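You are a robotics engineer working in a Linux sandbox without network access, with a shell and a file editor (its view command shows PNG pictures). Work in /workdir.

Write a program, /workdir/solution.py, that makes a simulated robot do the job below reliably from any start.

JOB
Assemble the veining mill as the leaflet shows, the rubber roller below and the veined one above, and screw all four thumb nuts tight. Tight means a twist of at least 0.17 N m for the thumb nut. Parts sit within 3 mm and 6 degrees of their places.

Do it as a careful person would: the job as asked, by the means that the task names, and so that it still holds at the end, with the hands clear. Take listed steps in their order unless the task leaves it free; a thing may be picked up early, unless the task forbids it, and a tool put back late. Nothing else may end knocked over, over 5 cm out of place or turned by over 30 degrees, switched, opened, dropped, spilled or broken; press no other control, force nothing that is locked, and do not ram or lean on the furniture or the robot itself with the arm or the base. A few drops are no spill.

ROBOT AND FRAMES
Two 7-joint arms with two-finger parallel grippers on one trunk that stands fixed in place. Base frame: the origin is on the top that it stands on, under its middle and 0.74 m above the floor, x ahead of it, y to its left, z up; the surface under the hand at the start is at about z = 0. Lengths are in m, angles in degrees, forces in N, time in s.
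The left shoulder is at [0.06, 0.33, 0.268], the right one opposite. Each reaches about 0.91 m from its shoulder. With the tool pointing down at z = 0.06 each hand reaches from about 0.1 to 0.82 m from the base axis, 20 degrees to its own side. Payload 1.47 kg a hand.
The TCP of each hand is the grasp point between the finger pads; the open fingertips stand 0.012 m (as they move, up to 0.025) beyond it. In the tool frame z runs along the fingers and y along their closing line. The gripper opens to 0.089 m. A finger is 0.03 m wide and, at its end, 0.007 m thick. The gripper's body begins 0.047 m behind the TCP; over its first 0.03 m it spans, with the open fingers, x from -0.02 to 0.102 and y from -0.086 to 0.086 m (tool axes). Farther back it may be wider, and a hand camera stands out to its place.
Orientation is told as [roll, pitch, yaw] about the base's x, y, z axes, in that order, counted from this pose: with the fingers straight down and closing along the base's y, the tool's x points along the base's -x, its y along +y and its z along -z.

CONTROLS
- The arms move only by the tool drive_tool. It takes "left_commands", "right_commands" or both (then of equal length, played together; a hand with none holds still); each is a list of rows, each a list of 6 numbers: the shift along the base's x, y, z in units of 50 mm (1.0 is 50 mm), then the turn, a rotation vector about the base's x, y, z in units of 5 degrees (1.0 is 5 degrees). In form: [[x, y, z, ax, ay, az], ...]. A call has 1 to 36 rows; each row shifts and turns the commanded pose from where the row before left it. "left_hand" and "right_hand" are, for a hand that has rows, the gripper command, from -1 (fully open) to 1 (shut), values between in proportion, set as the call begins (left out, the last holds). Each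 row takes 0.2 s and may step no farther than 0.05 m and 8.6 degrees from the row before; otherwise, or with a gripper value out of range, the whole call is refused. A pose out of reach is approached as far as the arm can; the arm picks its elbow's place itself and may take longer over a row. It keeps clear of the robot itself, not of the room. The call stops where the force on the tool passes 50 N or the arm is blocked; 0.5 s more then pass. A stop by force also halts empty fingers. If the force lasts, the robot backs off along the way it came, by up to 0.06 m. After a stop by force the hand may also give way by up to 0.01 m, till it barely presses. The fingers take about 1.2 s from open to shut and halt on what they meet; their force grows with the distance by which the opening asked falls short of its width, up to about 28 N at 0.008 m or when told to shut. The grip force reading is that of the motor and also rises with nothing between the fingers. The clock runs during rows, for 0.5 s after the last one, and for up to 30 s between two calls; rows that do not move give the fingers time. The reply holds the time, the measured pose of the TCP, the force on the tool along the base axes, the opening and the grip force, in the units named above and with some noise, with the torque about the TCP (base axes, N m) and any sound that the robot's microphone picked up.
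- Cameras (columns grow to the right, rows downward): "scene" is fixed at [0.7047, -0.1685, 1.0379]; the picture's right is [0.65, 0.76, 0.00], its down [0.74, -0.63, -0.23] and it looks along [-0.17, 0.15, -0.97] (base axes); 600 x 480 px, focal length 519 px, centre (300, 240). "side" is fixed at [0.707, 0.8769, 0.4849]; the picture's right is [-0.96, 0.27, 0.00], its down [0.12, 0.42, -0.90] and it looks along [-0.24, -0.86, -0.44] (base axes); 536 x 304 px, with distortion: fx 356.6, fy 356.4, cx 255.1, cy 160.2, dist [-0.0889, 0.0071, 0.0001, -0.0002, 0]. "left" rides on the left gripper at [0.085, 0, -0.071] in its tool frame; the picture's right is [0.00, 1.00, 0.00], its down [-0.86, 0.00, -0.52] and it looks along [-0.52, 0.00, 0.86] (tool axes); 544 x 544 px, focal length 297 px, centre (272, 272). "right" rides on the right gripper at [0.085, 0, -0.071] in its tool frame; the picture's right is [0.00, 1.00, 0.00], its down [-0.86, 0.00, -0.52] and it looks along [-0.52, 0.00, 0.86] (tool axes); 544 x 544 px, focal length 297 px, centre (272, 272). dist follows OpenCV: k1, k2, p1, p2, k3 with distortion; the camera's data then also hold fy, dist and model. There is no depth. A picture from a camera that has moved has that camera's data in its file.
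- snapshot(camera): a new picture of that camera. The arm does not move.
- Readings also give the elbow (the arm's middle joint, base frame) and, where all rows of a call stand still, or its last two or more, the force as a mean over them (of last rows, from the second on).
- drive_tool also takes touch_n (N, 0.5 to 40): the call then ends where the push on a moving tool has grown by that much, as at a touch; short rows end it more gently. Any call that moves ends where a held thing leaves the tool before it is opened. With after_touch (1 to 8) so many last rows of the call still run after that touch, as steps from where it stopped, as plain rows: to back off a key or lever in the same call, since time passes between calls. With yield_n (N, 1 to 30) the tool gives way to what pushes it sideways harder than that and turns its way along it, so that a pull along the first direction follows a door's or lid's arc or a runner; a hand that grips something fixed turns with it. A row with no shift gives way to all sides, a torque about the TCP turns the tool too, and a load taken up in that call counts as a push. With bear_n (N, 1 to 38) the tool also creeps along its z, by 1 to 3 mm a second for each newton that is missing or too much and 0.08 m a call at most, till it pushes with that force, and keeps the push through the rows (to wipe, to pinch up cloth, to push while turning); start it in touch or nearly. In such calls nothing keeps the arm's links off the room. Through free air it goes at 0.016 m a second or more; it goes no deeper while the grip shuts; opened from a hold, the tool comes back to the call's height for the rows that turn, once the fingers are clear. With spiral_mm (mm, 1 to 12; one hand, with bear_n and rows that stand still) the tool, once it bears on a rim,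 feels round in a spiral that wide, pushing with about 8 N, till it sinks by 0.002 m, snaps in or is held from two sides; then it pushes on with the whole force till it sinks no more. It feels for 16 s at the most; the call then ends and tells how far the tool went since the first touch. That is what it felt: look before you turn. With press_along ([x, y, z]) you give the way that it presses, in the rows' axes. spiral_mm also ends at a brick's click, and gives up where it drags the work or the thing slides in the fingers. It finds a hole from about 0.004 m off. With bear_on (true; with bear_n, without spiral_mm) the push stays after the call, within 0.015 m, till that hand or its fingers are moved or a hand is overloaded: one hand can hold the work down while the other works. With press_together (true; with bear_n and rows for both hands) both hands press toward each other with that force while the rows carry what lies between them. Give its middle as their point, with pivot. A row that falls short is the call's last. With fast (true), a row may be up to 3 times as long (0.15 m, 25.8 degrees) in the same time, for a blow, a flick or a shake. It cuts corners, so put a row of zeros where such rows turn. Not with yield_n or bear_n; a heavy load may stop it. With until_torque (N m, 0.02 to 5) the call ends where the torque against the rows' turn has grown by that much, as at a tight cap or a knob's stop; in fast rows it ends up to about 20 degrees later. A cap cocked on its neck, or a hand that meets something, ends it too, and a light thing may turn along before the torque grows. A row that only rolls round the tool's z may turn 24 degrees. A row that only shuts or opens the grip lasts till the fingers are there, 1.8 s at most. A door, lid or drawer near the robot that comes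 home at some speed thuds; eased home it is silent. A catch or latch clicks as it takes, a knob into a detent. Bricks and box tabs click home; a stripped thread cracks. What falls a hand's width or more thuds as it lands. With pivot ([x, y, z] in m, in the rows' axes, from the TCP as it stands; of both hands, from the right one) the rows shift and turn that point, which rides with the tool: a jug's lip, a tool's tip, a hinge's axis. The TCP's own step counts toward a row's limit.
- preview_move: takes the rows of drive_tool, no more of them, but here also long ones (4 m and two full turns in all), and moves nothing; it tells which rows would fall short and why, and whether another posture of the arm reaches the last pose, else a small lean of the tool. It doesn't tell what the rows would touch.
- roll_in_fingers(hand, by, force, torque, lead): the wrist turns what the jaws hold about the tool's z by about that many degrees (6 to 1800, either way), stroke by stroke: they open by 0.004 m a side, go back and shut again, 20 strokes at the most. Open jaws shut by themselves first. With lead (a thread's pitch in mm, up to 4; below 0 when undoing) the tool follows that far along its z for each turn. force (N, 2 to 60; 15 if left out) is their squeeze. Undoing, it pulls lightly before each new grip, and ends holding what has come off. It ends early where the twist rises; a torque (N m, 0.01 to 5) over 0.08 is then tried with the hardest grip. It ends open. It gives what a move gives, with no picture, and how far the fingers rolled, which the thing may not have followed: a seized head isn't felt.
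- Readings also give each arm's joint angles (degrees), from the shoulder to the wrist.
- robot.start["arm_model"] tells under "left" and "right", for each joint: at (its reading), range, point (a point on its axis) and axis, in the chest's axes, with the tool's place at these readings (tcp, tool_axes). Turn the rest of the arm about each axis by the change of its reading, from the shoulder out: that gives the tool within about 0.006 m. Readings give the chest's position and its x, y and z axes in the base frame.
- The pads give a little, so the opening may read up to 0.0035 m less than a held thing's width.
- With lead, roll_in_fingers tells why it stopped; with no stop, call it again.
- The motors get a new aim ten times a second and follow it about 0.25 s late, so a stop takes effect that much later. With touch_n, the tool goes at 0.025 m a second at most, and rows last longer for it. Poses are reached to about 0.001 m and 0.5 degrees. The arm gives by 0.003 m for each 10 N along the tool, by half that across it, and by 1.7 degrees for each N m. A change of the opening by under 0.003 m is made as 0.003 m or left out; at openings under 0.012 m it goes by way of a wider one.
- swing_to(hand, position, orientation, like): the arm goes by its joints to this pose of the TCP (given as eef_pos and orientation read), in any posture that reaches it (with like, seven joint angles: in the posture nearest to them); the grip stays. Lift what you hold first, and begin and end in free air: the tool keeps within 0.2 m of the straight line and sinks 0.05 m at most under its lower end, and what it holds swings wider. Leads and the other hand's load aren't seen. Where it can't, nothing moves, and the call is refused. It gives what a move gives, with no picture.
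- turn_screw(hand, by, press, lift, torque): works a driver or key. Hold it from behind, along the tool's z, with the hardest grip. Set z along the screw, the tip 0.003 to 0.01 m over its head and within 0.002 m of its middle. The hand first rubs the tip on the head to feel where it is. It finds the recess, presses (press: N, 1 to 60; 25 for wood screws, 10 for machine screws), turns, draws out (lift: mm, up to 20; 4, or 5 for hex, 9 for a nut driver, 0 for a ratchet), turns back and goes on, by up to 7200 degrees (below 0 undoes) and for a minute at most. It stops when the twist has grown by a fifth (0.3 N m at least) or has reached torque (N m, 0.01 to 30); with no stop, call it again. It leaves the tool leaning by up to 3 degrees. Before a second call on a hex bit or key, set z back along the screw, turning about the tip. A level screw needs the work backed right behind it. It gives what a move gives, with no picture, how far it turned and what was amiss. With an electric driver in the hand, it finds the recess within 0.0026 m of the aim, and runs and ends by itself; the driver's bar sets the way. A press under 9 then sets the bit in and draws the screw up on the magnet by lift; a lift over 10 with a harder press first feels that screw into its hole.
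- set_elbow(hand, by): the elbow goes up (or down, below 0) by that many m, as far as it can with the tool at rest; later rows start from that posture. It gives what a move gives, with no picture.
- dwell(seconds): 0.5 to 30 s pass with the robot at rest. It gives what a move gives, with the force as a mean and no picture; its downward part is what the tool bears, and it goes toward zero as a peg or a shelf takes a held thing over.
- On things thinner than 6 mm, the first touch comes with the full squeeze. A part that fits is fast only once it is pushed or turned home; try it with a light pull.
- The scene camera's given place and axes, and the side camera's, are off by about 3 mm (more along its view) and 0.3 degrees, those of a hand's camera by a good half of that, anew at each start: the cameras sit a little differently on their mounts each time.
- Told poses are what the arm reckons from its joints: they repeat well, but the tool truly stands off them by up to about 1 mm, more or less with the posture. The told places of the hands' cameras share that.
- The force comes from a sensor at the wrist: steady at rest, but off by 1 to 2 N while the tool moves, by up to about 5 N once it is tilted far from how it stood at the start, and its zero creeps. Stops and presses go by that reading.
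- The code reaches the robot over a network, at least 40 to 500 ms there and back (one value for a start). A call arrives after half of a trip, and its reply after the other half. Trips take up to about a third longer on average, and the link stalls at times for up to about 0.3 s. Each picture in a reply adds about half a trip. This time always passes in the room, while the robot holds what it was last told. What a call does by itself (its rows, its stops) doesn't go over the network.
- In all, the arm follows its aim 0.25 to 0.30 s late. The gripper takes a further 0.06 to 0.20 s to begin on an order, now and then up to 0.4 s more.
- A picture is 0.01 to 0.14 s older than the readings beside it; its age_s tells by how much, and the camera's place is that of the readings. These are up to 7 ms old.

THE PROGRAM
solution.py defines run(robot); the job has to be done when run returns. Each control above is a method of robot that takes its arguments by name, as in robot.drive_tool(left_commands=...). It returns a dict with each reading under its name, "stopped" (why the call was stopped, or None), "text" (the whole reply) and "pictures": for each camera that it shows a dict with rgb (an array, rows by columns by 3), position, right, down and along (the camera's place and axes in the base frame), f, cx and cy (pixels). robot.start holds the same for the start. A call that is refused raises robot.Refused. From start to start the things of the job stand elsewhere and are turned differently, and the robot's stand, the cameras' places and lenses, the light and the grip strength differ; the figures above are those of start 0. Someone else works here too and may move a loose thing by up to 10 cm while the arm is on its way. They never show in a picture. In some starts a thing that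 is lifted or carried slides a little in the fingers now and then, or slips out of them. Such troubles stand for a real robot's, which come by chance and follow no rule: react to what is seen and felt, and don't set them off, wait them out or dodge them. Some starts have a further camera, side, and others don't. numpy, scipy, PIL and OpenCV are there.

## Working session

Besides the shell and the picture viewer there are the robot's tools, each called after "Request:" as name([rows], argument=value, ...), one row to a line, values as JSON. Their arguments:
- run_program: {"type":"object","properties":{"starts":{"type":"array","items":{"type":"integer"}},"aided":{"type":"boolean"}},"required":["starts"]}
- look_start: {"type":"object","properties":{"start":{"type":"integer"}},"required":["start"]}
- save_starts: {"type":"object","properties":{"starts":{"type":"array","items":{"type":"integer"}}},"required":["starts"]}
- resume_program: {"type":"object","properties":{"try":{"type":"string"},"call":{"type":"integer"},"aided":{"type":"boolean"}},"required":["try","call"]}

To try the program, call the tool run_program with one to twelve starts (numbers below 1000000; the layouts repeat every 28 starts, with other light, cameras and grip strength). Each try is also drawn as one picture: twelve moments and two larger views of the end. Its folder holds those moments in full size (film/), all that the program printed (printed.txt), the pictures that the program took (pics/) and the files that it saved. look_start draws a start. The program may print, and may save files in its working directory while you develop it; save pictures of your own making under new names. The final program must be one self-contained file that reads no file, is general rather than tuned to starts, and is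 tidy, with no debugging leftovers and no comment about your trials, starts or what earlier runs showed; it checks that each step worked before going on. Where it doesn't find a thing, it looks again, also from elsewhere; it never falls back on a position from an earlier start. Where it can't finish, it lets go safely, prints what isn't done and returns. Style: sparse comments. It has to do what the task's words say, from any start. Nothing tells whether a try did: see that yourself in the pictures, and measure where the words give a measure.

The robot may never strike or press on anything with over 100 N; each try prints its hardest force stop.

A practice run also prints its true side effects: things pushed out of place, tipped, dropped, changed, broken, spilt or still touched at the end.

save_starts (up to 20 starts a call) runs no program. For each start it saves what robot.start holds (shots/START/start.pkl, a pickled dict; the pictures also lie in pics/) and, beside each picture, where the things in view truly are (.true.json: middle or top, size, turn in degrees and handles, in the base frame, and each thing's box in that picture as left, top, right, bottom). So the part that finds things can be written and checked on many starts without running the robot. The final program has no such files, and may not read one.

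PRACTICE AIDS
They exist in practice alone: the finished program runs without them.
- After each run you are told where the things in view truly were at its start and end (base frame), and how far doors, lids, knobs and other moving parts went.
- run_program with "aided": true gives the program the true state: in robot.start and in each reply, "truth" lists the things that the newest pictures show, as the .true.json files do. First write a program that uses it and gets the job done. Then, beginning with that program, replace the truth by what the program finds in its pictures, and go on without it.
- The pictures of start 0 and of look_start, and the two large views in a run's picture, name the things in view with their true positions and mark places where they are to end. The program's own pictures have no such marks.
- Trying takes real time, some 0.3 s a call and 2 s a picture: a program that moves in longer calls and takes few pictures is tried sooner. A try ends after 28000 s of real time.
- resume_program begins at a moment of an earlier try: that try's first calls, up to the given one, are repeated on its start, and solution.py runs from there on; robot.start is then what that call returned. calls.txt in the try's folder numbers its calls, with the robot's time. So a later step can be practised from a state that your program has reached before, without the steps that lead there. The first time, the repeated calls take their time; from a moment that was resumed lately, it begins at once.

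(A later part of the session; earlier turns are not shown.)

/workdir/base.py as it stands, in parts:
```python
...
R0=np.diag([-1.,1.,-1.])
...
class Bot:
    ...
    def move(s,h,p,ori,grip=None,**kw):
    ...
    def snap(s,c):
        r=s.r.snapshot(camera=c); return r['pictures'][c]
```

Request:
look_start(start=9)

```text
clock: 0.0
left_eef_pos: [0.3861, 0.2554, 0.3475]
left_orientation: [0.0, 0.0, 0.0]
left_ft_force: [0.0, 0.0, 0.0]
left_wrist_torque: [0.0, 0.0, 0.0]
left_gripper_width: 0.0888
left_grasp_force: 0.1
left_joint angles: [34.3, -29.2, -16.0, 123.4, -7.7, 84.9, -159.0]
left_elbow: [-0.0139, 0.3979, 0.548]
right_eef_pos: [0.3706, -0.1252, 0.3684]
right_orientation: [0.1, 0.0, 0.0]
right_ft_force: [0.0, 0.0, 0.0]
right_wrist_torque: [0.0, 0.0, 0.0]
right_gripper_width: 0.0888
right_grasp_force: 0.1
right_joint angles: [58.6, -21.6, -19.8, 113.8, -7.1, 86.6, -139.6]
right_elbow: [0.0428, -0.3919, 0.559]
chest position: [0.0, 0.0001, 0.268]
chest axes: [[1.0, -0.0002, 0.0], [0.0002, 1.0, 0.0], [0.0, 0.0, 1.0]]
pictures: runs/003_start9/pics/000_scene.png, runs/003_start9/pics/000_right.png, runs/003_start9/pics/000_left.png, runs/003_start9/pics/000_side.png
```

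```bash
cd /workdir; cat > geo.py <<'E'
import numpy as np, json, cv2, pickle
def loadpic(path):
    c=json.load(open(path.replace('.png','.json')))
    for k in ('position','right','down','along'): c[k]=np.array(c[k],float)
    c['rgb']=cv2.imread(path)[:,:,::-1].copy(); return c
def ray(c,u,v):
    d=c['along']+c['right']*(u-c['cx'])/c['f']+c['down']*(v-c['cy'])/c['f']; return d/np.linalg.norm(d)
def unproj(c,u,v,z):
    d=ray(c,u,v); return c['position']+d*(z-c['position'][2])/d[2]
def proj(c,P):
    d=np.asarray(P,float)-c['position']; w=d@c['along']
    return np.stack([c['cx']+c['f']*(d@c['right'])/w,c['cy']+c['f']*(d@c['down'])/w],-1)
def tri(obs):
    A=np.zeros((3,3));b=np.zeros(3)
    for c,u,v in obs:
        d=ray(c,u,v);M=np.eye(3)-np.outer(d,d);A+=M;b+=M@c['position']
    return np.linalg.solve(A,b)
E
python3 -c "
from geo import *
c=loadpic('shots/5/pics/000_scene.png'); c2=loadpic('shots/6/pics/000_scene.png'); c1=loadpic('shots/1/pics/000_scene.png')
print(unproj(c2,153,202,0),unproj(c2,289,134,0))
print(tri([(c2,254,27),(c1,56,184)]),tri([(c2,87,105),(c1,117,395)]))
print([unproj(c2,u*.75,(v-640)*.75,0.009).round(3) for u,v in [(112,963),(470,782),(560,903),(190,1122)]])
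"
```

```text
[ 0.27106349 -0.18547739  0.        ] [0.28298353 0.23165345 0.        ]
[0.13323832 0.23155677 0.25624783] [ 0.13652929 -0.18530085  0.26580918]
[array([ 0.285, -0.384,  0.009]), array([0.306, 0.431, 0.009]), array([0.637, 0.424, 0.009]), array([ 0.633, -0.382,  0.009])]
```

```bash
cd /workdir; cat > exp.py <<'E'
def run(robot):
    b=Bot(robot)
    print(robot.start.get('truth'))
    r=b.move('right',[0.40,-0.35,0.35],[0,0,0])
    print(r['text'], r.keys(), r['pictures'].keys())
    b.move('left',[0.45,0.2,0.30],[0,0,0])
    for o in ([0,0,-90],[0,0,-180],[0,0,180],[0,0,90]):
        p=robot.preview_move(left_commands=[[0,0,0,0,0,o[2]/5]])
        print(o,p['text'])
    b.move('left',[0.45,0.2,0.30],[0,0,90])
    b.move('left',[0.36,0.1,0.30],[0,0,179])
    b.snap('left')
    for y in (0.17,0.07,-0.03,-0.13):
        b.move('left',[0.235,y,0.28],[0,-25,179]); b.snap('left')
        b.move('left',[0.26,y,0.21],[0,-25,179]); b.snap('left')
E
cat base.py exp.py > solution.py
```

```text
(no output)
```

Request:
run_program(starts=[9], aided=true)

```text
start 9: the program ran to its end; ended at 31 s after 25 calls; force stops 0; side effects: none; picture: runs/004_start9/film.png
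truly, at the start (base frame, m): feed plate middle [0.603, 0.037, 0.036], turned -101.0 degrees; bottom bearing middle [0.439, 0.237, 0.022], turned -143.0 degrees; middle bearing middle [0.396, 0.427, 0.03], turned 36.0 degrees; top bearing middle [0.532, 0.017, 0.02], turned -172.0 degrees; spring pad middle [0.322, 0.067, 0.015], turned -110.0 degrees; yoke bar middle [0.352, 0.323, 0.014], turned -136.0 degrees; feed plate middle [0.596, -0.162, 0.036], turned -14.0 degrees; bottom bearing middle [0.527, -0.054, 0.022], turned -174.0 degrees; middle bearing middle [0.448, 0.376, 0.03], turned 9.0 degrees; top bearing middle [0.451, 0.322, 0.02], turned -141.0 degrees; spring pad middle [0.537, 0.171, 0.015], turned -63.0 degrees; yoke bar middle [0.598, 0.178, 0.014], turned 157.0 degrees; rubber roller middle [0.566, -0.322, 0.029], turned -129.0 degrees; veined roller middle [0.415, -0.234, 0.043], turned 90.0 degrees; thumb nut middle [0.597, 0.313, 0.017], turned -152.0 degrees; thumb nut middle [0.297, 0.383, 0.017], turned -170.0 degrees
truly, at the end (base frame, m): feed plate middle [0.603, 0.037, 0.036], turned -101.0 degrees; bottom bearing middle [0.439, 0.237, 0.022], turned -143.0 degrees; middle bearing middle [0.396, 0.427, 0.03], turned 36.0 degrees; top bearing middle [0.532, 0.017, 0.02], turned -172.0 degrees; spring pad middle [0.322, 0.067, 0.015], turned -110.0 degrees; yoke bar middle [0.352, 0.323, 0.014], turned -136.0 degrees; feed plate middle [0.596, -0.162, 0.036], turned -14.0 degrees; bottom bearing middle [0.527, -0.054, 0.022], turned -174.0 degrees; middle bearing middle [0.448, 0.376, 0.03], turned 9.0 degrees; top bearing middle [0.451, 0.322, 0.02], turned -141.0 degrees; spring pad middle [0.537, 0.171, 0.015], turned -63.0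 degrees; yoke bar middle [0.598, 0.178, 0.014], turned 157.0 degrees; rubber roller middle [0.566, -0.322, 0.029], turned -129.0 degrees; veined roller middle [0.415, -0.234, 0.043], turned 90.0 degrees; thumb nut middle [0.597, 0.313, 0.017], turned -152.0 degrees; thumb nut middle [0.297, 0.383, 0.017], turned -170.0 degrees
per_width: 0.0888
right_grasp_force: 0.1
right_joint angles: [47.5, -35.7, -36.0, 121.4, -19.9, 88.7, -162.7]
right_elbow: [-0.009, -0.451, 0.5309]
right joints allow a turn about the tool's z of: [360.0, -70.0]
chest position: [0.0, 0.0001, 0.268]
chest axes: [[1.0, -0.0001, 0.0], [0.0001, 1.0, 0.0], [0.0, 0.0, 1.0]] dict_keys(['stopped', 'text', 'clock', 'left_eef_pos', 'left_orientation', 'left_ft_force', 'left_wrist_torque', 'left_gripper_width', 'left_grasp_force', 'left_joint angles', 'left_elbow', 'right_eef_pos', 'right_orientation', 'right_ft_force', 'right_wrist_torque', 'right_gripper_width', 'right_grasp_force', 'right_joint angles', 'right_elbow', "right joints allow a turn about the tool's z of", 'chest position', 'chest axes', 'truth', 'pictures']) dict_keys([])
left [0.45 0.2  0.3 ] [0.4502, 0.2001, 0.3] [0.1, 0.1, 0.0] None [36.9, -13.6, -16.5, 118.7, -4.0, 74.6, -158.1]
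[0, 0, -90] left hand would fall short: row 1 (row 1: the arm would meet the robot's body; short by 0.0 m and 12.0 degrees; another posture of the arm reaches the last pose)
[0, 0, -180] left hand would fall short: row 1 (row 1: joint 7 at its end (1 is at the shoulder); short by 0.0 m and 102.0 degrees; another posture of the arm reaches the last pose)
[0, 0, 180] every row is in reach
[0, 0, 90] every row is in reach
left [0.45 0.2  0.3 ] [0.4499, 0.2, 0.3] [0.0, 0.0, 90.3] None [26.7, -13.2, -7.4, 118.9, -1.8, 74.3, -69.7]
left [0.36 0.1  0.3 ] [0.3603, 0.1005, 0.3] [-0.3, 0.0, 178.8] None [21.2, -20.2, 13.9, 124.6, 4.6, 75.2, 32.0]
left [0.235 0.17  0.28 ] [0.2343, 0.1699, 0.2803] [0.6, -24.8, 178.7] None [23.3, -30.1, 5.0, 135.2, 13.7, 97.1, 25.0]
left [0.26 0.17 0.21] [0.2599, 0.1714, 0.21] [-0.3, -25.5, 179.0] None [22.3, -22.1, 5.2, 140.6, 12.5, 85.0, 22.0]
left [0.235 0.07  0.28 ] [0.2354, 0.0689, 0.2797] [-0.1, -25.0, 179.1] None [27.6, -17.8, 13.6, 125.5, 19.5, 92.0, 36.1]
left [0.26 0.07 0.21] [0.2602, 0.0706, 0.2099] [-0.1, -25.0, 179.1] None [26.5, -11.3, 13.8, 131.1, 18.2, 80.7, 32.4]
left [ 0.235 -0.03   0.28 ] [0.2347, -0.0311, 0.2806] [-0.2, -24.8, 179.1] None [31.4, -3.5, 20.7, 112.1, 20.1, 87.8, 47.2]
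left [ 0.26 -0.03  0.21] [0.26, -0.0295, 0.2099] [0.3, -25.2, 178.8] None [30.5, 2.4, 20.1, 117.4, 18.7, 77.7, 42.8]
left [ 0.235 -0.13   0.28 ] [0.2357, -0.1294, 0.2801] [0.1, -24.8, 179.0] None [37.2, 13.4, 24.8, 94.0, 16.0, 86.3, 58.3]
left [ 0.26 -0.13  0.21] [0.2598, -0.1303, 0.2096] [0.0, -24.9, 179.0] None [36.8, 18.6, 23.6, 98.6, 14.2, 77.8, 54.5]
```

```bash
cd /workdir; ls runs/004_start9 runs/004_start9/*/ | head -70; head -c 1500 runs/004_start9/calls.txt; python3 -c "
import cv2,glob,numpy as np
fs=sorted(glob.glob('runs/004_start9/pics/*left.png'))
print(fs)
ims=[cv2.imread(f)[::-1,::-1] for f in fs[-9:]]
cv2.imwrite('v/a.png',np.vstack([np.hstack(ims[i:i+3]) for i in (0,3,6)]))
"
```

```text
runs/004_start9:
calls.txt
film
film.png
pics
printed.txt
solution.py

runs/004_start9/film/:
00_0s.png
01_0s.png
02_5s.png
03_5s.png
04_13s.png
05_13s.png
06_19s.png
07_19s.png
08_25s.png
09_25s.png
10_31s.png
11_31s.png

runs/004_start9/pics/:
000_left.json
000_left.png
000_right.json
000_right.png
000_scene.json
000_scene.png
000_side.json
000_side.png
011_left.json
011_left.png
013_left.json
013_left.png
015_left.json
015_left.png
018_left.json
018_left.png
020_left.json
020_left.png
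022_left.json
022_left.png
025_left.json
025_left.png
027_left.json
027_left.png
029_left.json
029_left.png
1 2.2 s drive_tool
2 3.8 s drive_tool
3 4.2 s preview_move
4 4.7 s preview_move
5 5.0 s preview_move
6 5.5 s preview_move
7 9.1 s drive_tool
8 12.5 s drive_tool
9 12.9 s snapshot
10 14.9 s drive_tool
11 15.3 s snapshot
12 16.9 s drive_tool
13 17.3 s snapshot
14 19.3 s drive_tool
15 19.7 s snapshot
16 21.2 s drive_tool
17 21.6 s snapshot
18 23.4 s drive_tool
19 23.9 s snapshot
20 25.4 s drive_tool
21 25.9 s snapshot
22 27.8 s drive_tool
23 28.4 s snapshot
24 29.9 s drive_tool
25 30.3 s snapshot
['runs/004_start9/pics/000_left.png', 'runs/004_start9/pics/011_left.png', 'runs/004_start9/pics/013_left.png', 'runs/004_start9/pics/015_left.png', 'runs/004_start9/pics/018_left.png', 'runs/004_start9/pics/020_left.png', 'runs/004_start9/pics/022_left.png', 'runs/004_start9/pics/025_left.png', 'runs/004_start9/pics/027_left.png', 'runs/004_start9/pics/029_left.png']
```

View /workdir/v/a.png

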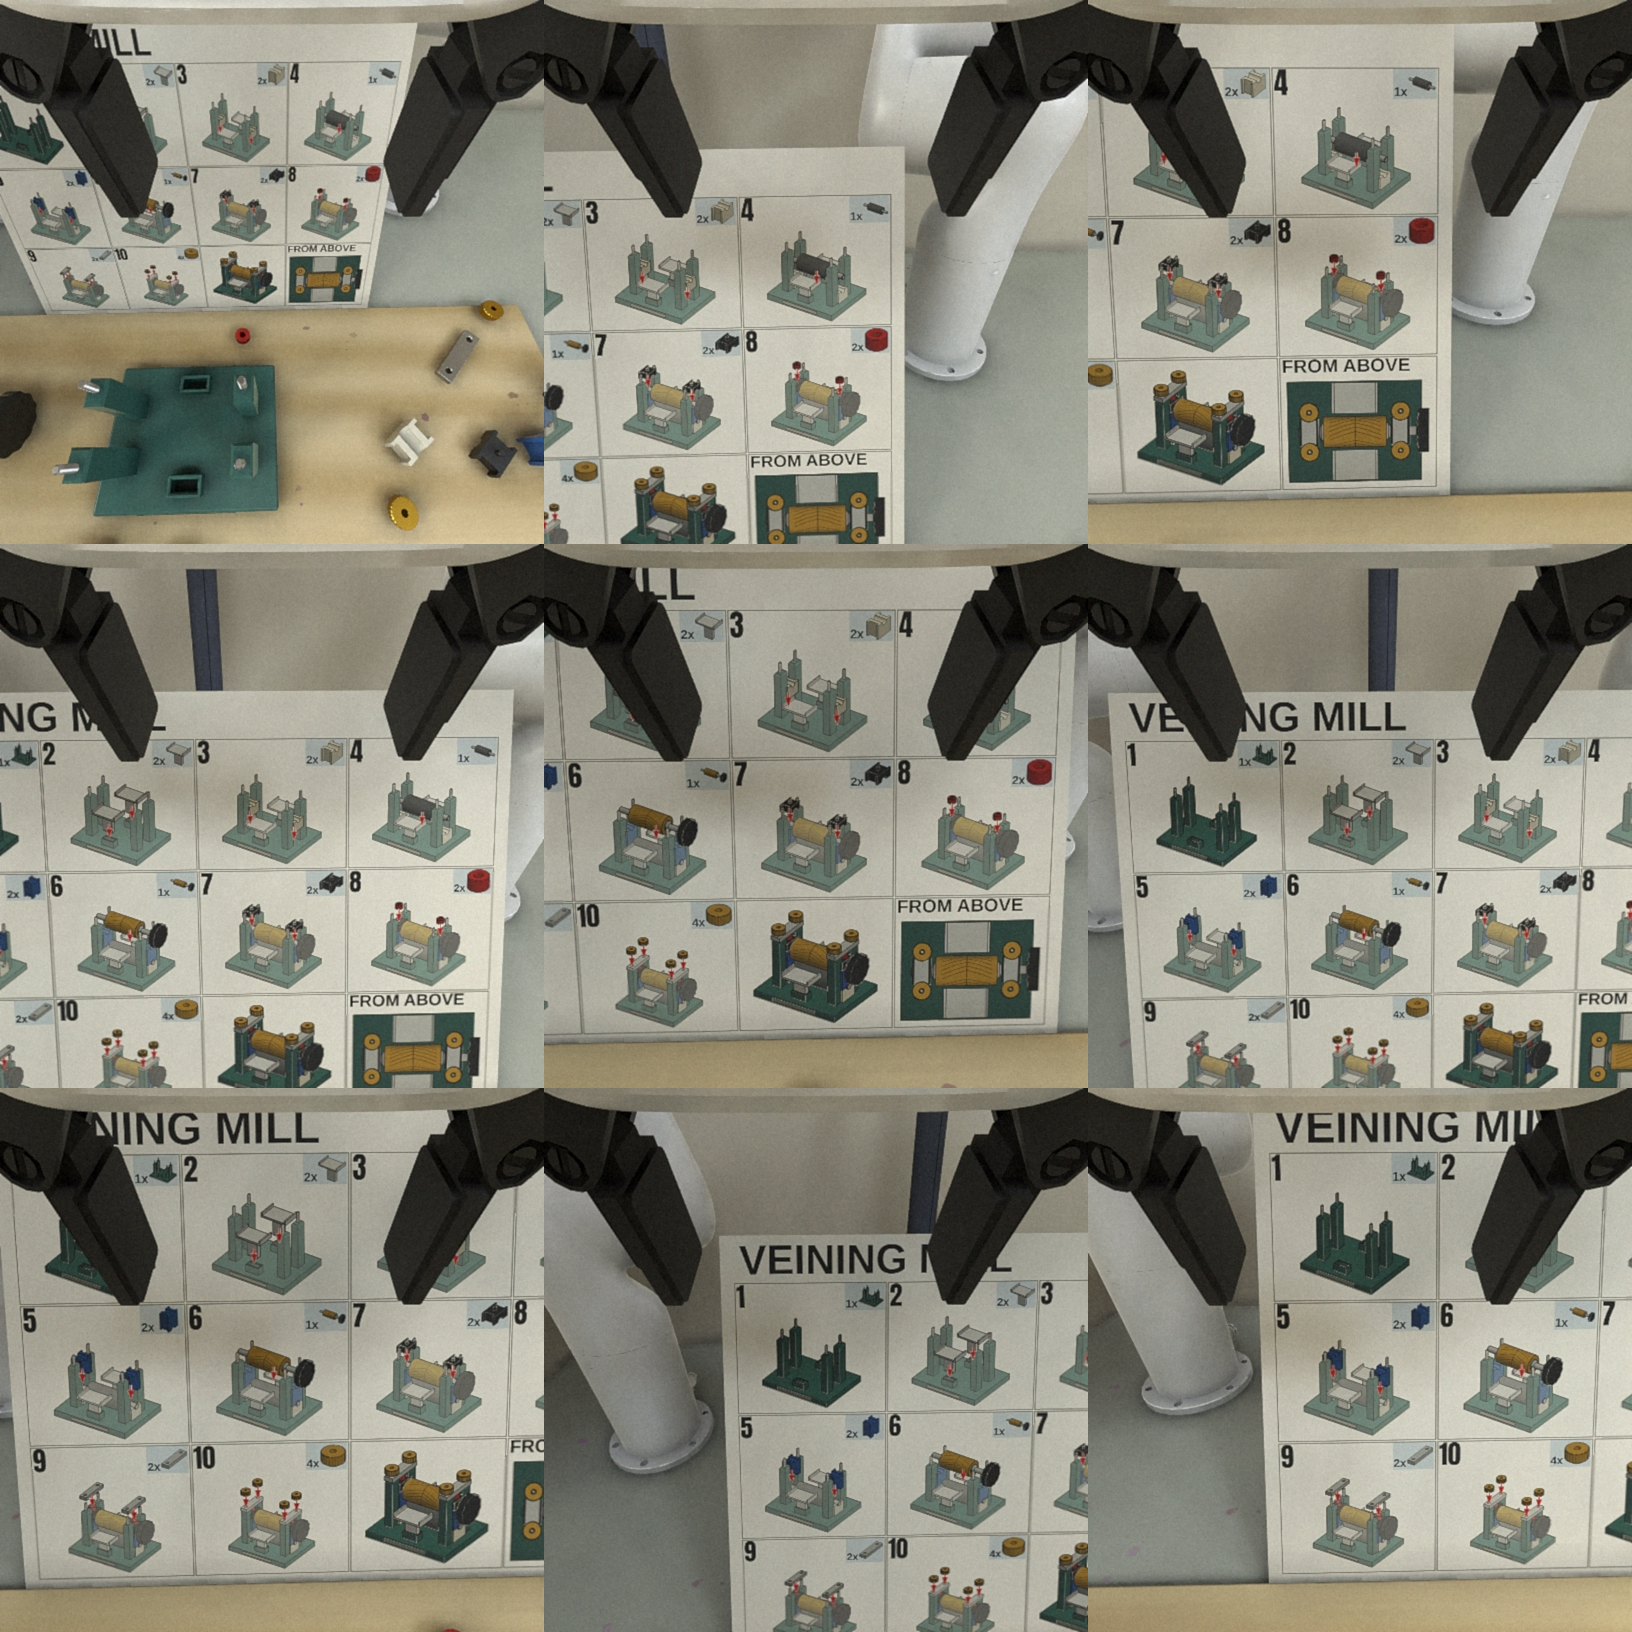

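```bash
cd /workdir; cat >> base.py <<'E'
CAMP=np.array([0.085,0,-0.071])
def look_pose(target,dist,az,el,off=0):
    # camera at azimuth az (direction of sight), looking el degrees below level; target 'off' degrees above the picture's middle
    a,e=np.radians(az),np.radians(el)
    d=np.array([np.cos(a)*np.cos(e),np.sin(a)*np.cos(e),-np.sin(e)])
    c=np.array(target)-d*dist
    pitch=-(58.8-(el-off))
    R=Rot.from_euler('xyz',[0,pitch,az],degrees=True).as_matrix()@R0
    return c-R@CAMP,R
E
cat > exp.py <<'E'
def run(robot):
    b=Bot(robot)
    r=b.move('right',[0.40,-0.35,0.35],[0,0,0])
    b.move('left',[0.45,0.2,0.30],[0,0,90])
    b.move('left',[0.36,0.1,0.30],[0,0,179])
    for (y,z) in ((0.17,0.04),(0.07,0.04),(-0.03,0.18),(0.07,0.18),(0.17,0.18),(-0.03,0.11),(-0.13,0.11),(0.07,0.11)):
        p,R=look_pose([0.275-0.52*z,y,z],0.135,179,50,12)
        b.move('left',p+[0.03,0,0.02],R); b.move('left',p,R); b.snap('left'); b.move('left',p+[0.03,0,0.02],R)
    C=np.array([0.43,0.03,0.06])
    b.move('left',[0.36,0.1,0.30],[0,0,179])
    for az,el,d in ((179,75,0.24),(135,60,0.24),(90,50,0.24),(90,75,0.24),(45,60,0.24),(0,65,0.26),(-30,65,0.26)):
        p,R=look_pose(C,d,az,el,15); b.move('left',p,R); b.snap('left')
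E
cat base.py exp.py > solution.py
```

```text
(no output)
```

Request:
run_program(starts=[9])

```text
start 9: the program ran to its end; ended at 68 s after 50 calls; force stops 0; side effects: none; picture: runs/005_start9/film.png
truly, at the start (base frame, m): feed plate middle [0.603, 0.037, 0.036], turned -101.0 degrees; bottom bearing middle [0.439, 0.237, 0.022], turned -143.0 degrees; middle bearing middle [0.396, 0.427, 0.03], turned 36.0 degrees; top bearing middle [0.532, 0.017, 0.02], turned -172.0 degrees; spring pad middle [0.322, 0.067, 0.015], turned -110.0 degrees; yoke bar middle [0.352, 0.323, 0.014], turned -136.0 degrees; feed plate middle [0.596, -0.162, 0.036], turned -14.0 degrees; bottom bearing middle [0.527, -0.054, 0.022], turned -174.0 degrees; middle bearing middle [0.448, 0.376, 0.03], turned 9.0 degrees; top bearing middle [0.451, 0.322, 0.02], turned -141.0 degrees; spring pad middle [0.537, 0.171, 0.015], turned -63.0 degrees; yoke bar middle [0.598, 0.178, 0.014], turned 157.0 degrees; rubber roller middle [0.566, -0.322, 0.029], turned -129.0 degrees; veined roller middle [0.415, -0.234, 0.043], turned 90.0 degrees; thumb nut middle [0.597, 0.313, 0.017], turned -152.0 degrees; thumb nut middle [0.297, 0.383, 0.017], turned -170.0 degrees
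truly, at the end (base frame, m): feed plate middle [0.603, 0.037, 0.036], turned -101.0 degrees; bottom bearing middle [0.439, 0.237, 0.022], turned -143.0 degrees; middle bearing middle [0.396, 0.427, 0.03], turned 36.0 degrees; top bearing middle [0.532, 0.017, 0.02], turned -172.0 degrees; spring pad middle [0.322, 0.067, 0.015], turned -110.0 degrees; yoke bar middle [0.352, 0.323, 0.014], turned -136.0 degrees; feed plate middle [0.596, -0.162, 0.036], turned -14.0 degrees; bottom bearing middle [0.527, -0.054, 0.022], turned -174.0 degrees; middle bearing middle [0.448, 0.376, 0.03], turned 9.0 degrees; top bearing middle [0.451, 0.322, 0.02], turned -141.0 degrees; spring pad middle [0.537, 0.171, 0.015], turned -63.0 degrees; yoke bar middle [0.598, 0.178, 0.014], turned 157.0 degrees; rubber roller middle [0.566, -0.322, 0.029], turned -129.0 degrees; veined roller middle [0.415, -0.234, 0.043], turned 90.0 degrees; thumb nut middle [0.597, 0.313, 0.017], turned -152.0 degrees; thumb nut middle [0.297, 0.383, 0.017], turned -170.0 degrees
26.7, -27.3, 19.1, 134.0, 22.5, 88.6, 38.1]
left [0.1935 0.1703 0.2672] [0.1924, 0.1703, 0.2667] [-0.1, -20.8, 178.9] None [23.9, -41.1, 9.2, 143.8, 15.8, 95.5, 27.6]
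left [0.1635 0.1703 0.2472] [0.1649, 0.1704, 0.2472] [-0.4, -20.7, 179.4] None [25.2, -46.4, 11.1, 149.6, 18.3, 94.7, 29.5]
left [0.1935 0.1703 0.2672] [0.1931, 0.1706, 0.2671] [0.2, -21.0, 178.6] None [23.7, -41.0, 9.0, 143.7, 15.9, 95.6, 27.2]
left [ 0.2299 -0.0297  0.1972] [0.23, -0.0308, 0.1977] [-0.3, -20.9, 179.1] None [27.5, -2.6, 27.7, 124.2, 18.8, 71.9, 46.1]
left [ 0.1999 -0.0297  0.1772] [0.1999, -0.0286, 0.1771] [0.5, -20.3, 179.0] None [29.2, -5.7, 29.2, 130.8, 21.9, 66.8, 46.2]
left [ 0.2299 -0.0297  0.1972] [0.2294, -0.0299, 0.1968] [-0.1, -20.8, 179.2] None [27.5, -3.0, 27.6, 124.8, 19.1, 71.5, 45.8]
left [ 0.2299 -0.1297  0.1972] [0.2305, -0.1309, 0.197] [0.0, -21.1, 179.0] None [33.5, 15.2, 31.0, 105.8, 11.5, 71.1, 58.6]
left [ 0.1999 -0.1297  0.1772] [0.2006, -0.1286, 0.1777] [-0.2, -20.7, 178.9] None [34.9, 13.5, 32.2, 111.5, 12.7, 66.4, 59.8]
left [ 0.2299 -0.1297  0.1972] [0.2294, -0.1297, 0.1969] [0.4, -21.0, 178.8] None [33.4, 14.6, 31.1, 106.6, 12.0, 70.6, 58.1]
left [0.2299 0.0703 0.1972] [0.2292, 0.0705, 0.1976] [0.1, -20.6, 178.9] None [23.3, -19.1, 21.3, 139.0, 21.1, 75.8, 33.2]
left [0.1999 0.0703 0.1772] [0.2003, 0.0701, 0.1765] [-0.3, -20.7, 179.3] None [25.4, -21.6, 23.3, 144.4, 23.9, 72.6, 34.7]
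left [0.2299 0.0703 0.1972] [0.2302, 0.07, 0.1979] [-0.1, -21.1, 179.0] None [23.2, -18.4, 21.2, 138.4, 20.9, 76.3, 33.3]
left [0.36 0.1  0.3 ] [0.3597, 0.0999, 0.3] [0.2, -0.1, 178.9] None [16.8, -20.8, 17.4, 124.8, 6.5, 75.2, 30.4]
left [0.4086 0.0304 0.2191] [0.4085, 0.0304, 0.2188] [-0.2, 1.4, 179.0] None [17.3, -2.1, 23.6, 120.9, -0.2, 60.1, 40.0]
left [0.4445 0.0155 0.2192] [0.4447, 0.0155, 0.2199] [0.3, -13.4, 134.8] None [18.1, 18.0, 25.1, 95.4, -7.8, 81.9, -0.1]
left [ 0.43   -0.0178  0.2132] [0.4305, -0.0179, 0.2126] [0.0, -24.0, 90.3] None [26.5, 25.9, 30.3, 87.8, -25.6, 90.9, -28.7]
left [0.43   0.0514 0.2191] [0.4292, 0.051, 0.2191] [-0.4, 1.0, 89.7] None [7.6, -1.5, 29.0, 120.1, 1.5, 60.3, -54.5]
left [0.4155 0.0155 0.2192] [0.4154, 0.0157, 0.219] [0.2, -13.6, 45.2] None [13.6, 2.4, 34.3, 116.7, -16.8, 63.3, -79.1]
left [0.415  0.03   0.2385] [0.4152, 0.03, 0.2384] [-0.2, -9.0, -0.2] None [12.9, -7.0, 28.7, 123.9, -3.0, 55.4, -137.0]
left [0.417  0.0375 0.2385] [0.4171, 0.0371, 0.2389] [0.0, -8.7, -30.0] None [15.3, -8.7, 23.6, 126.2, 2.6, 53.2, -172.5]
```

```bash
cd /workdir; python3 -c "
import cv2,glob,numpy as np
fs=sorted(glob.glob('runs/005_start9/pics/*left.png'))[1:]
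print(fs)
ims=[cv2.resize(cv2.imread(f)[::-1,::-1][200:500,122:422],(500,500),interpolation=cv2.INTER_CUBIC) for f in fs[:8]]
cv2.imwrite('v/a.png',np.vstack([np.hstack(ims[i:i+4]) for i in (0,4)]))
ims=[cv2.resize(cv2.imread(f)[20:360,102:442],(600,600),interpolation=cv2.INTER_CUBIC) for f in fs[8:14]]
cv2.imwrite('v/b.png',np.vstack([np.hstack(ims[i:i+3]) for i in (0,3)]))
"
```

```text
['runs/005_start9/pics/008_left.png', 'runs/005_start9/pics/013_left.png', 'runs/005_start9/pics/018_left.png', 'runs/005_start9/pics/022_left.png', 'runs/005_start9/pics/027_left.png', 'runs/005_start9/pics/032_left.png', 'runs/005_start9/pics/037_left.png', 'runs/005_start9/pics/042_left.png', 'runs/005_start9/pics/047_left.png', 'runs/005_start9/pics/049_left.png', 'runs/005_start9/pics/052_left.png', 'runs/005_start9/pics/054_left.png', 'runs/005_start9/pics/057_left.png', 'runs/005_start9/pics/059_left.png', 'runs/005_start9/pics/062_left.png']
```

View /workdir/v/a.png

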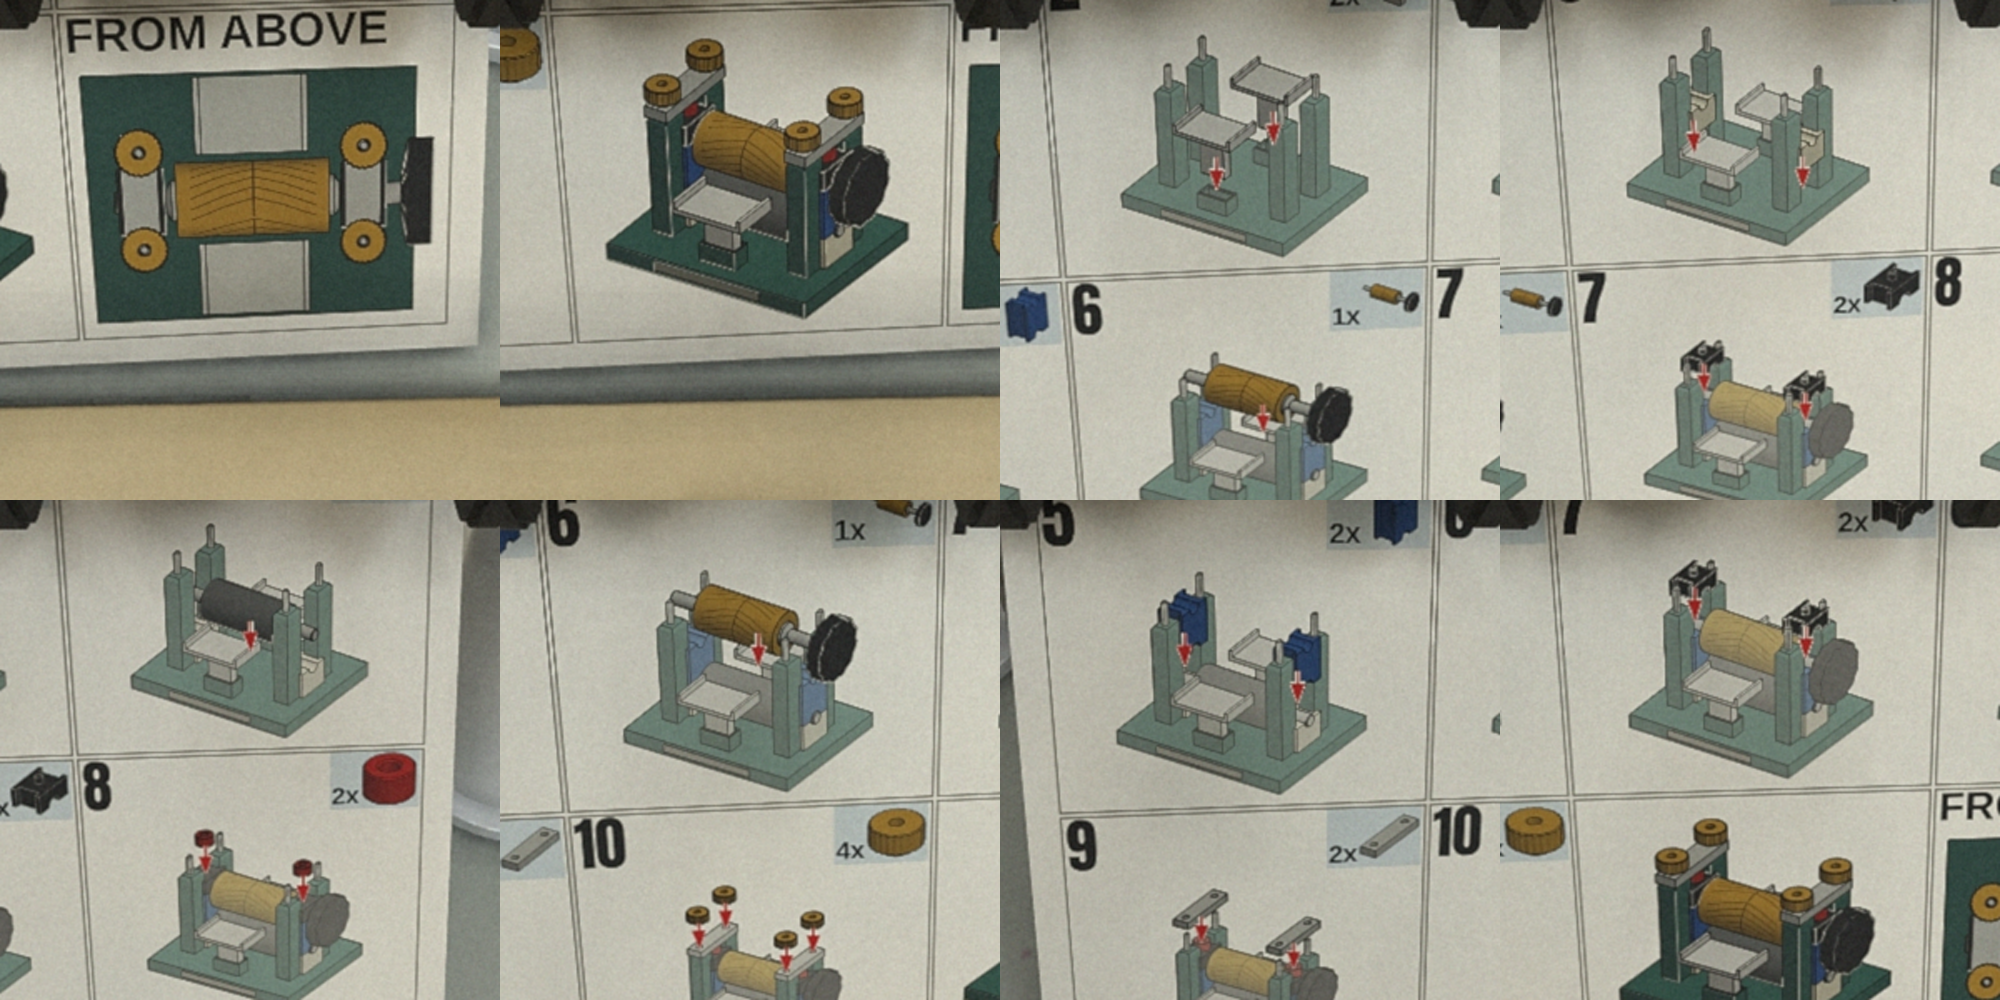

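View /workdir/v/b.png

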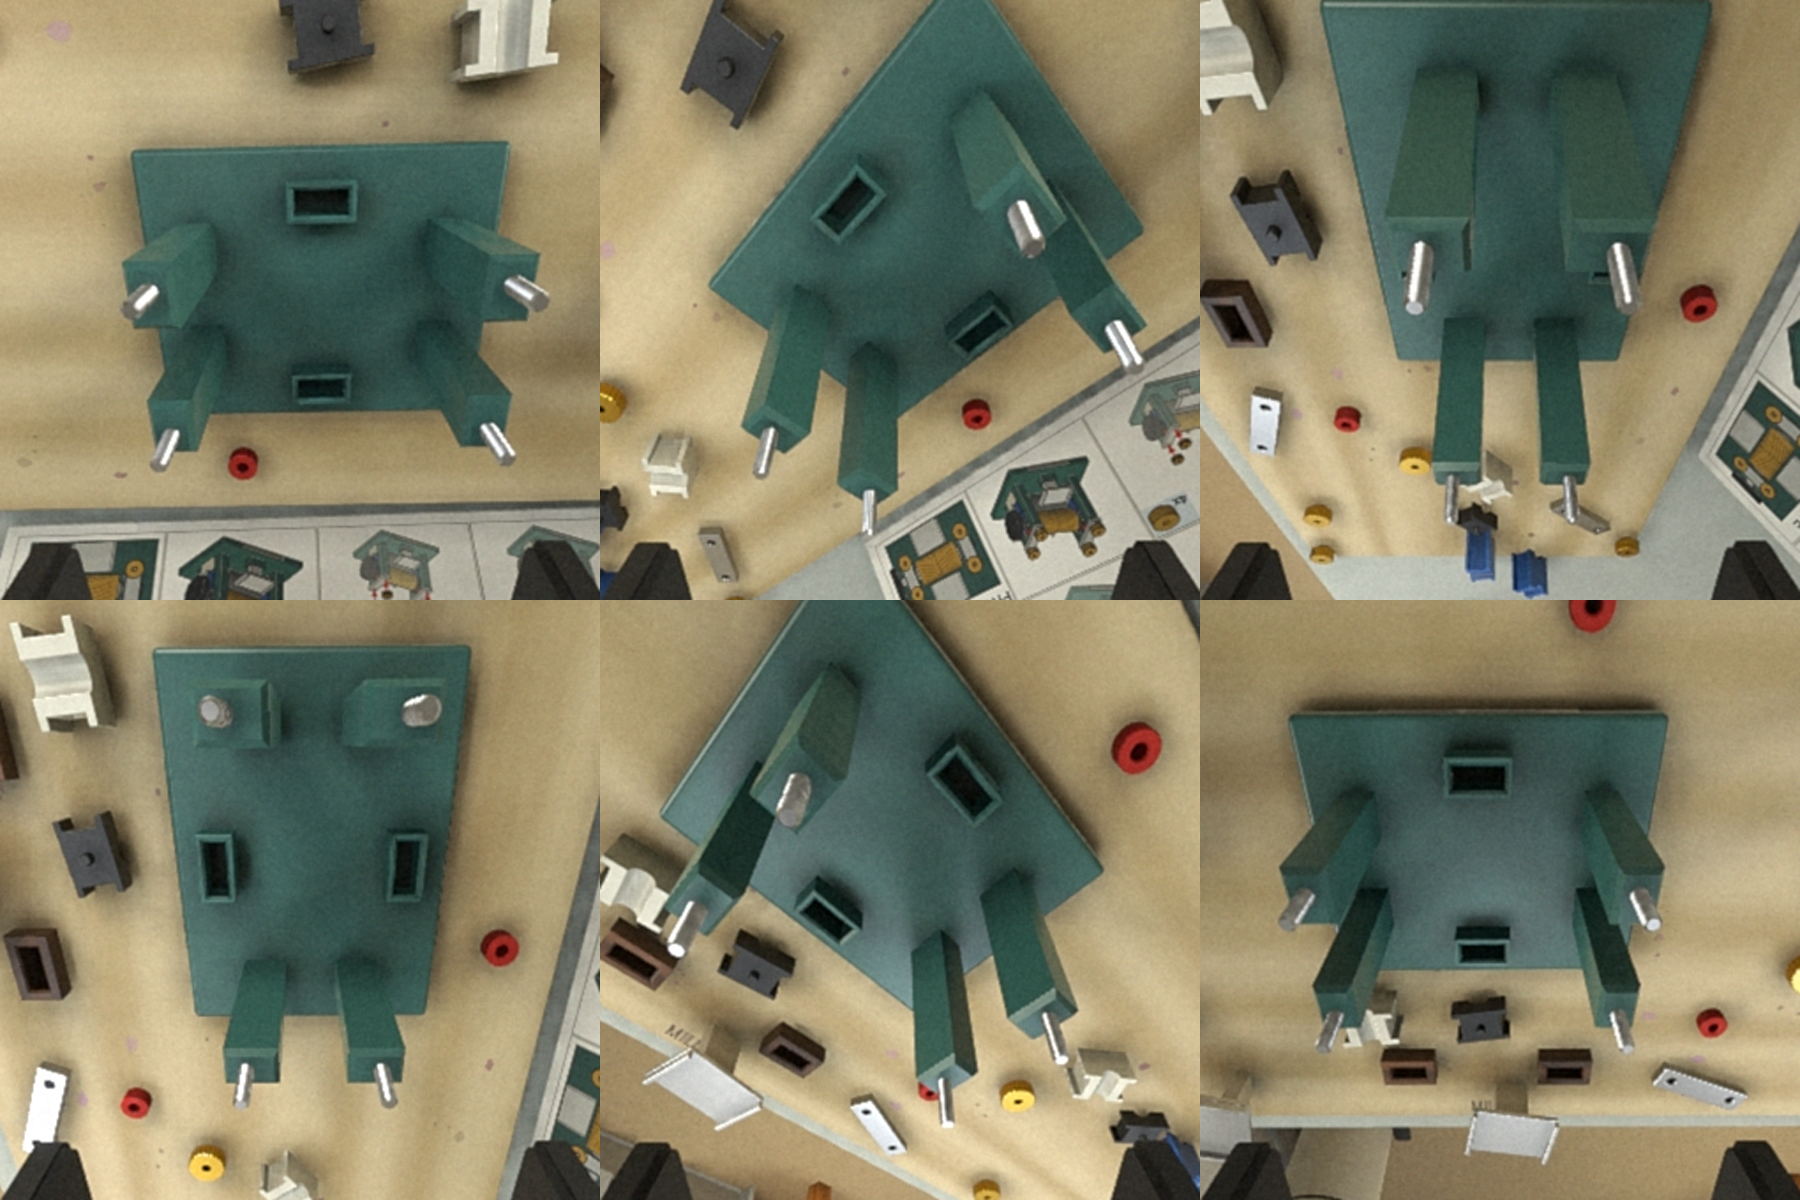

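Request:
save_starts(starts=[28,29,30,31,32,33,34,35,36,37,1000,1001,1002,1003,1004,1005,1006,1007,1008,1009])

```text
shots/28: start.pkl, pics/000_scene.true.json, pics/000_right.true.json, pics/000_left.true.json, pics/000_side.true.json
shots/29: start.pkl, pics/000_scene.true.json, pics/000_right.true.json, pics/000_left.true.json, pics/000_side.true.json
shots/30: start.pkl, pics/000_scene.true.json, pics/000_right.true.json, pics/000_left.true.json, pics/000_side.true.json
shots/31: start.pkl, pics/000_scene.true.json, pics/000_right.true.json, pics/000_left.true.json, pics/000_side.true.json
shots/32: start.pkl, pics/000_scene.true.json, pics/000_right.true.json, pics/000_left.true.json, pics/000_side.true.json
shots/33: start.pkl, pics/000_scene.true.json, pics/000_right.true.json, pics/000_left.true.json, pics/000_side.true.json
shots/34: start.pkl, pics/000_scene.true.json, pics/000_right.true.json, pics/000_left.true.json, pics/000_side.true.json
shots/35: start.pkl, pics/000_scene.true.json, pics/000_right.true.json, pics/000_left.true.json, pics/000_side.true.json
shots/36: start.pkl, pics/000_scene.true.json, pics/000_right.true.json, pics/000_left.true.json, pics/000_side.true.json
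shots/37: start.pkl, pics/000_scene.true.json, pics/000_right.true.json, pics/000_left.true.json, pics/000_side.true.json
shots/1000: start.pkl, pics/000_scene.true.json, pics/000_right.true.json, pics/000_left.true.json, pics/000_side.true.json
shots/1001: start.pkl, pics/000_scene.true.json, pics/000_right.true.json, pics/000_left.true.json, pics/000_side.true.json
shots/1002: start.pkl, pics/000_scene.true.json, pics/000_right.true.json, pics/000_left.true.json, pics/000_side.true.json
shots/1003: start.pkl, pics/000_scene.true.json, pics/000_right.true.json, pics/000_left.true.json, pics/000_side.true.json
shots/1004: start.pkl, pics/000_scene.true.json, pics/000_right.true.json, pics/000_left.true.json, pics/000_side.true.json
shots/1005: start.pkl, pics/000_scene.true.json, pics/000_right.true.json, pics/000_left.true.json, pics/000_side.true.json
shots/1006: start.pkl, pics/000_scene.true.json, pics/000_right.true.json, pics/000_left.true.json, pics/000_side.true.json
shots/1007: start.pkl, pics/000_scene.true.json, pics/000_right.true.json, pics/000_left.true.json, pics/000_side.true.json
shots/1008: start.pkl, pics/000_scene.true.json, pics/000_right.true.json, pics/000_left.true.json, pics/000_side.true.json
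shots/1009: start.pkl, pics/000_scene.true.json, pics/000_right.true.json, pics/000_left.true.json, pics/000_side.true.json
```

```bash
cd /workdir; python3 -c "
import cv2,glob,numpy as np
S=list(range(0,20))+list(range(28,38))+list(range(1000,1010))
ims=[]
for i in S:
    im=cv2.resize(cv2.imread(f'shots/{i}/pics/000_left.png')[:360],(340,225),interpolation=cv2.INTER_AREA); cv2.putText(im,str(i),(5,20),0,0.6,(255,0,255),2); ims.append(im)
cv2.imwrite('v/a.png',np.vstack([np.hstack(ims[i:i+5]) for i in range(0,40,5)]))
"
```

```text
(no output)
```

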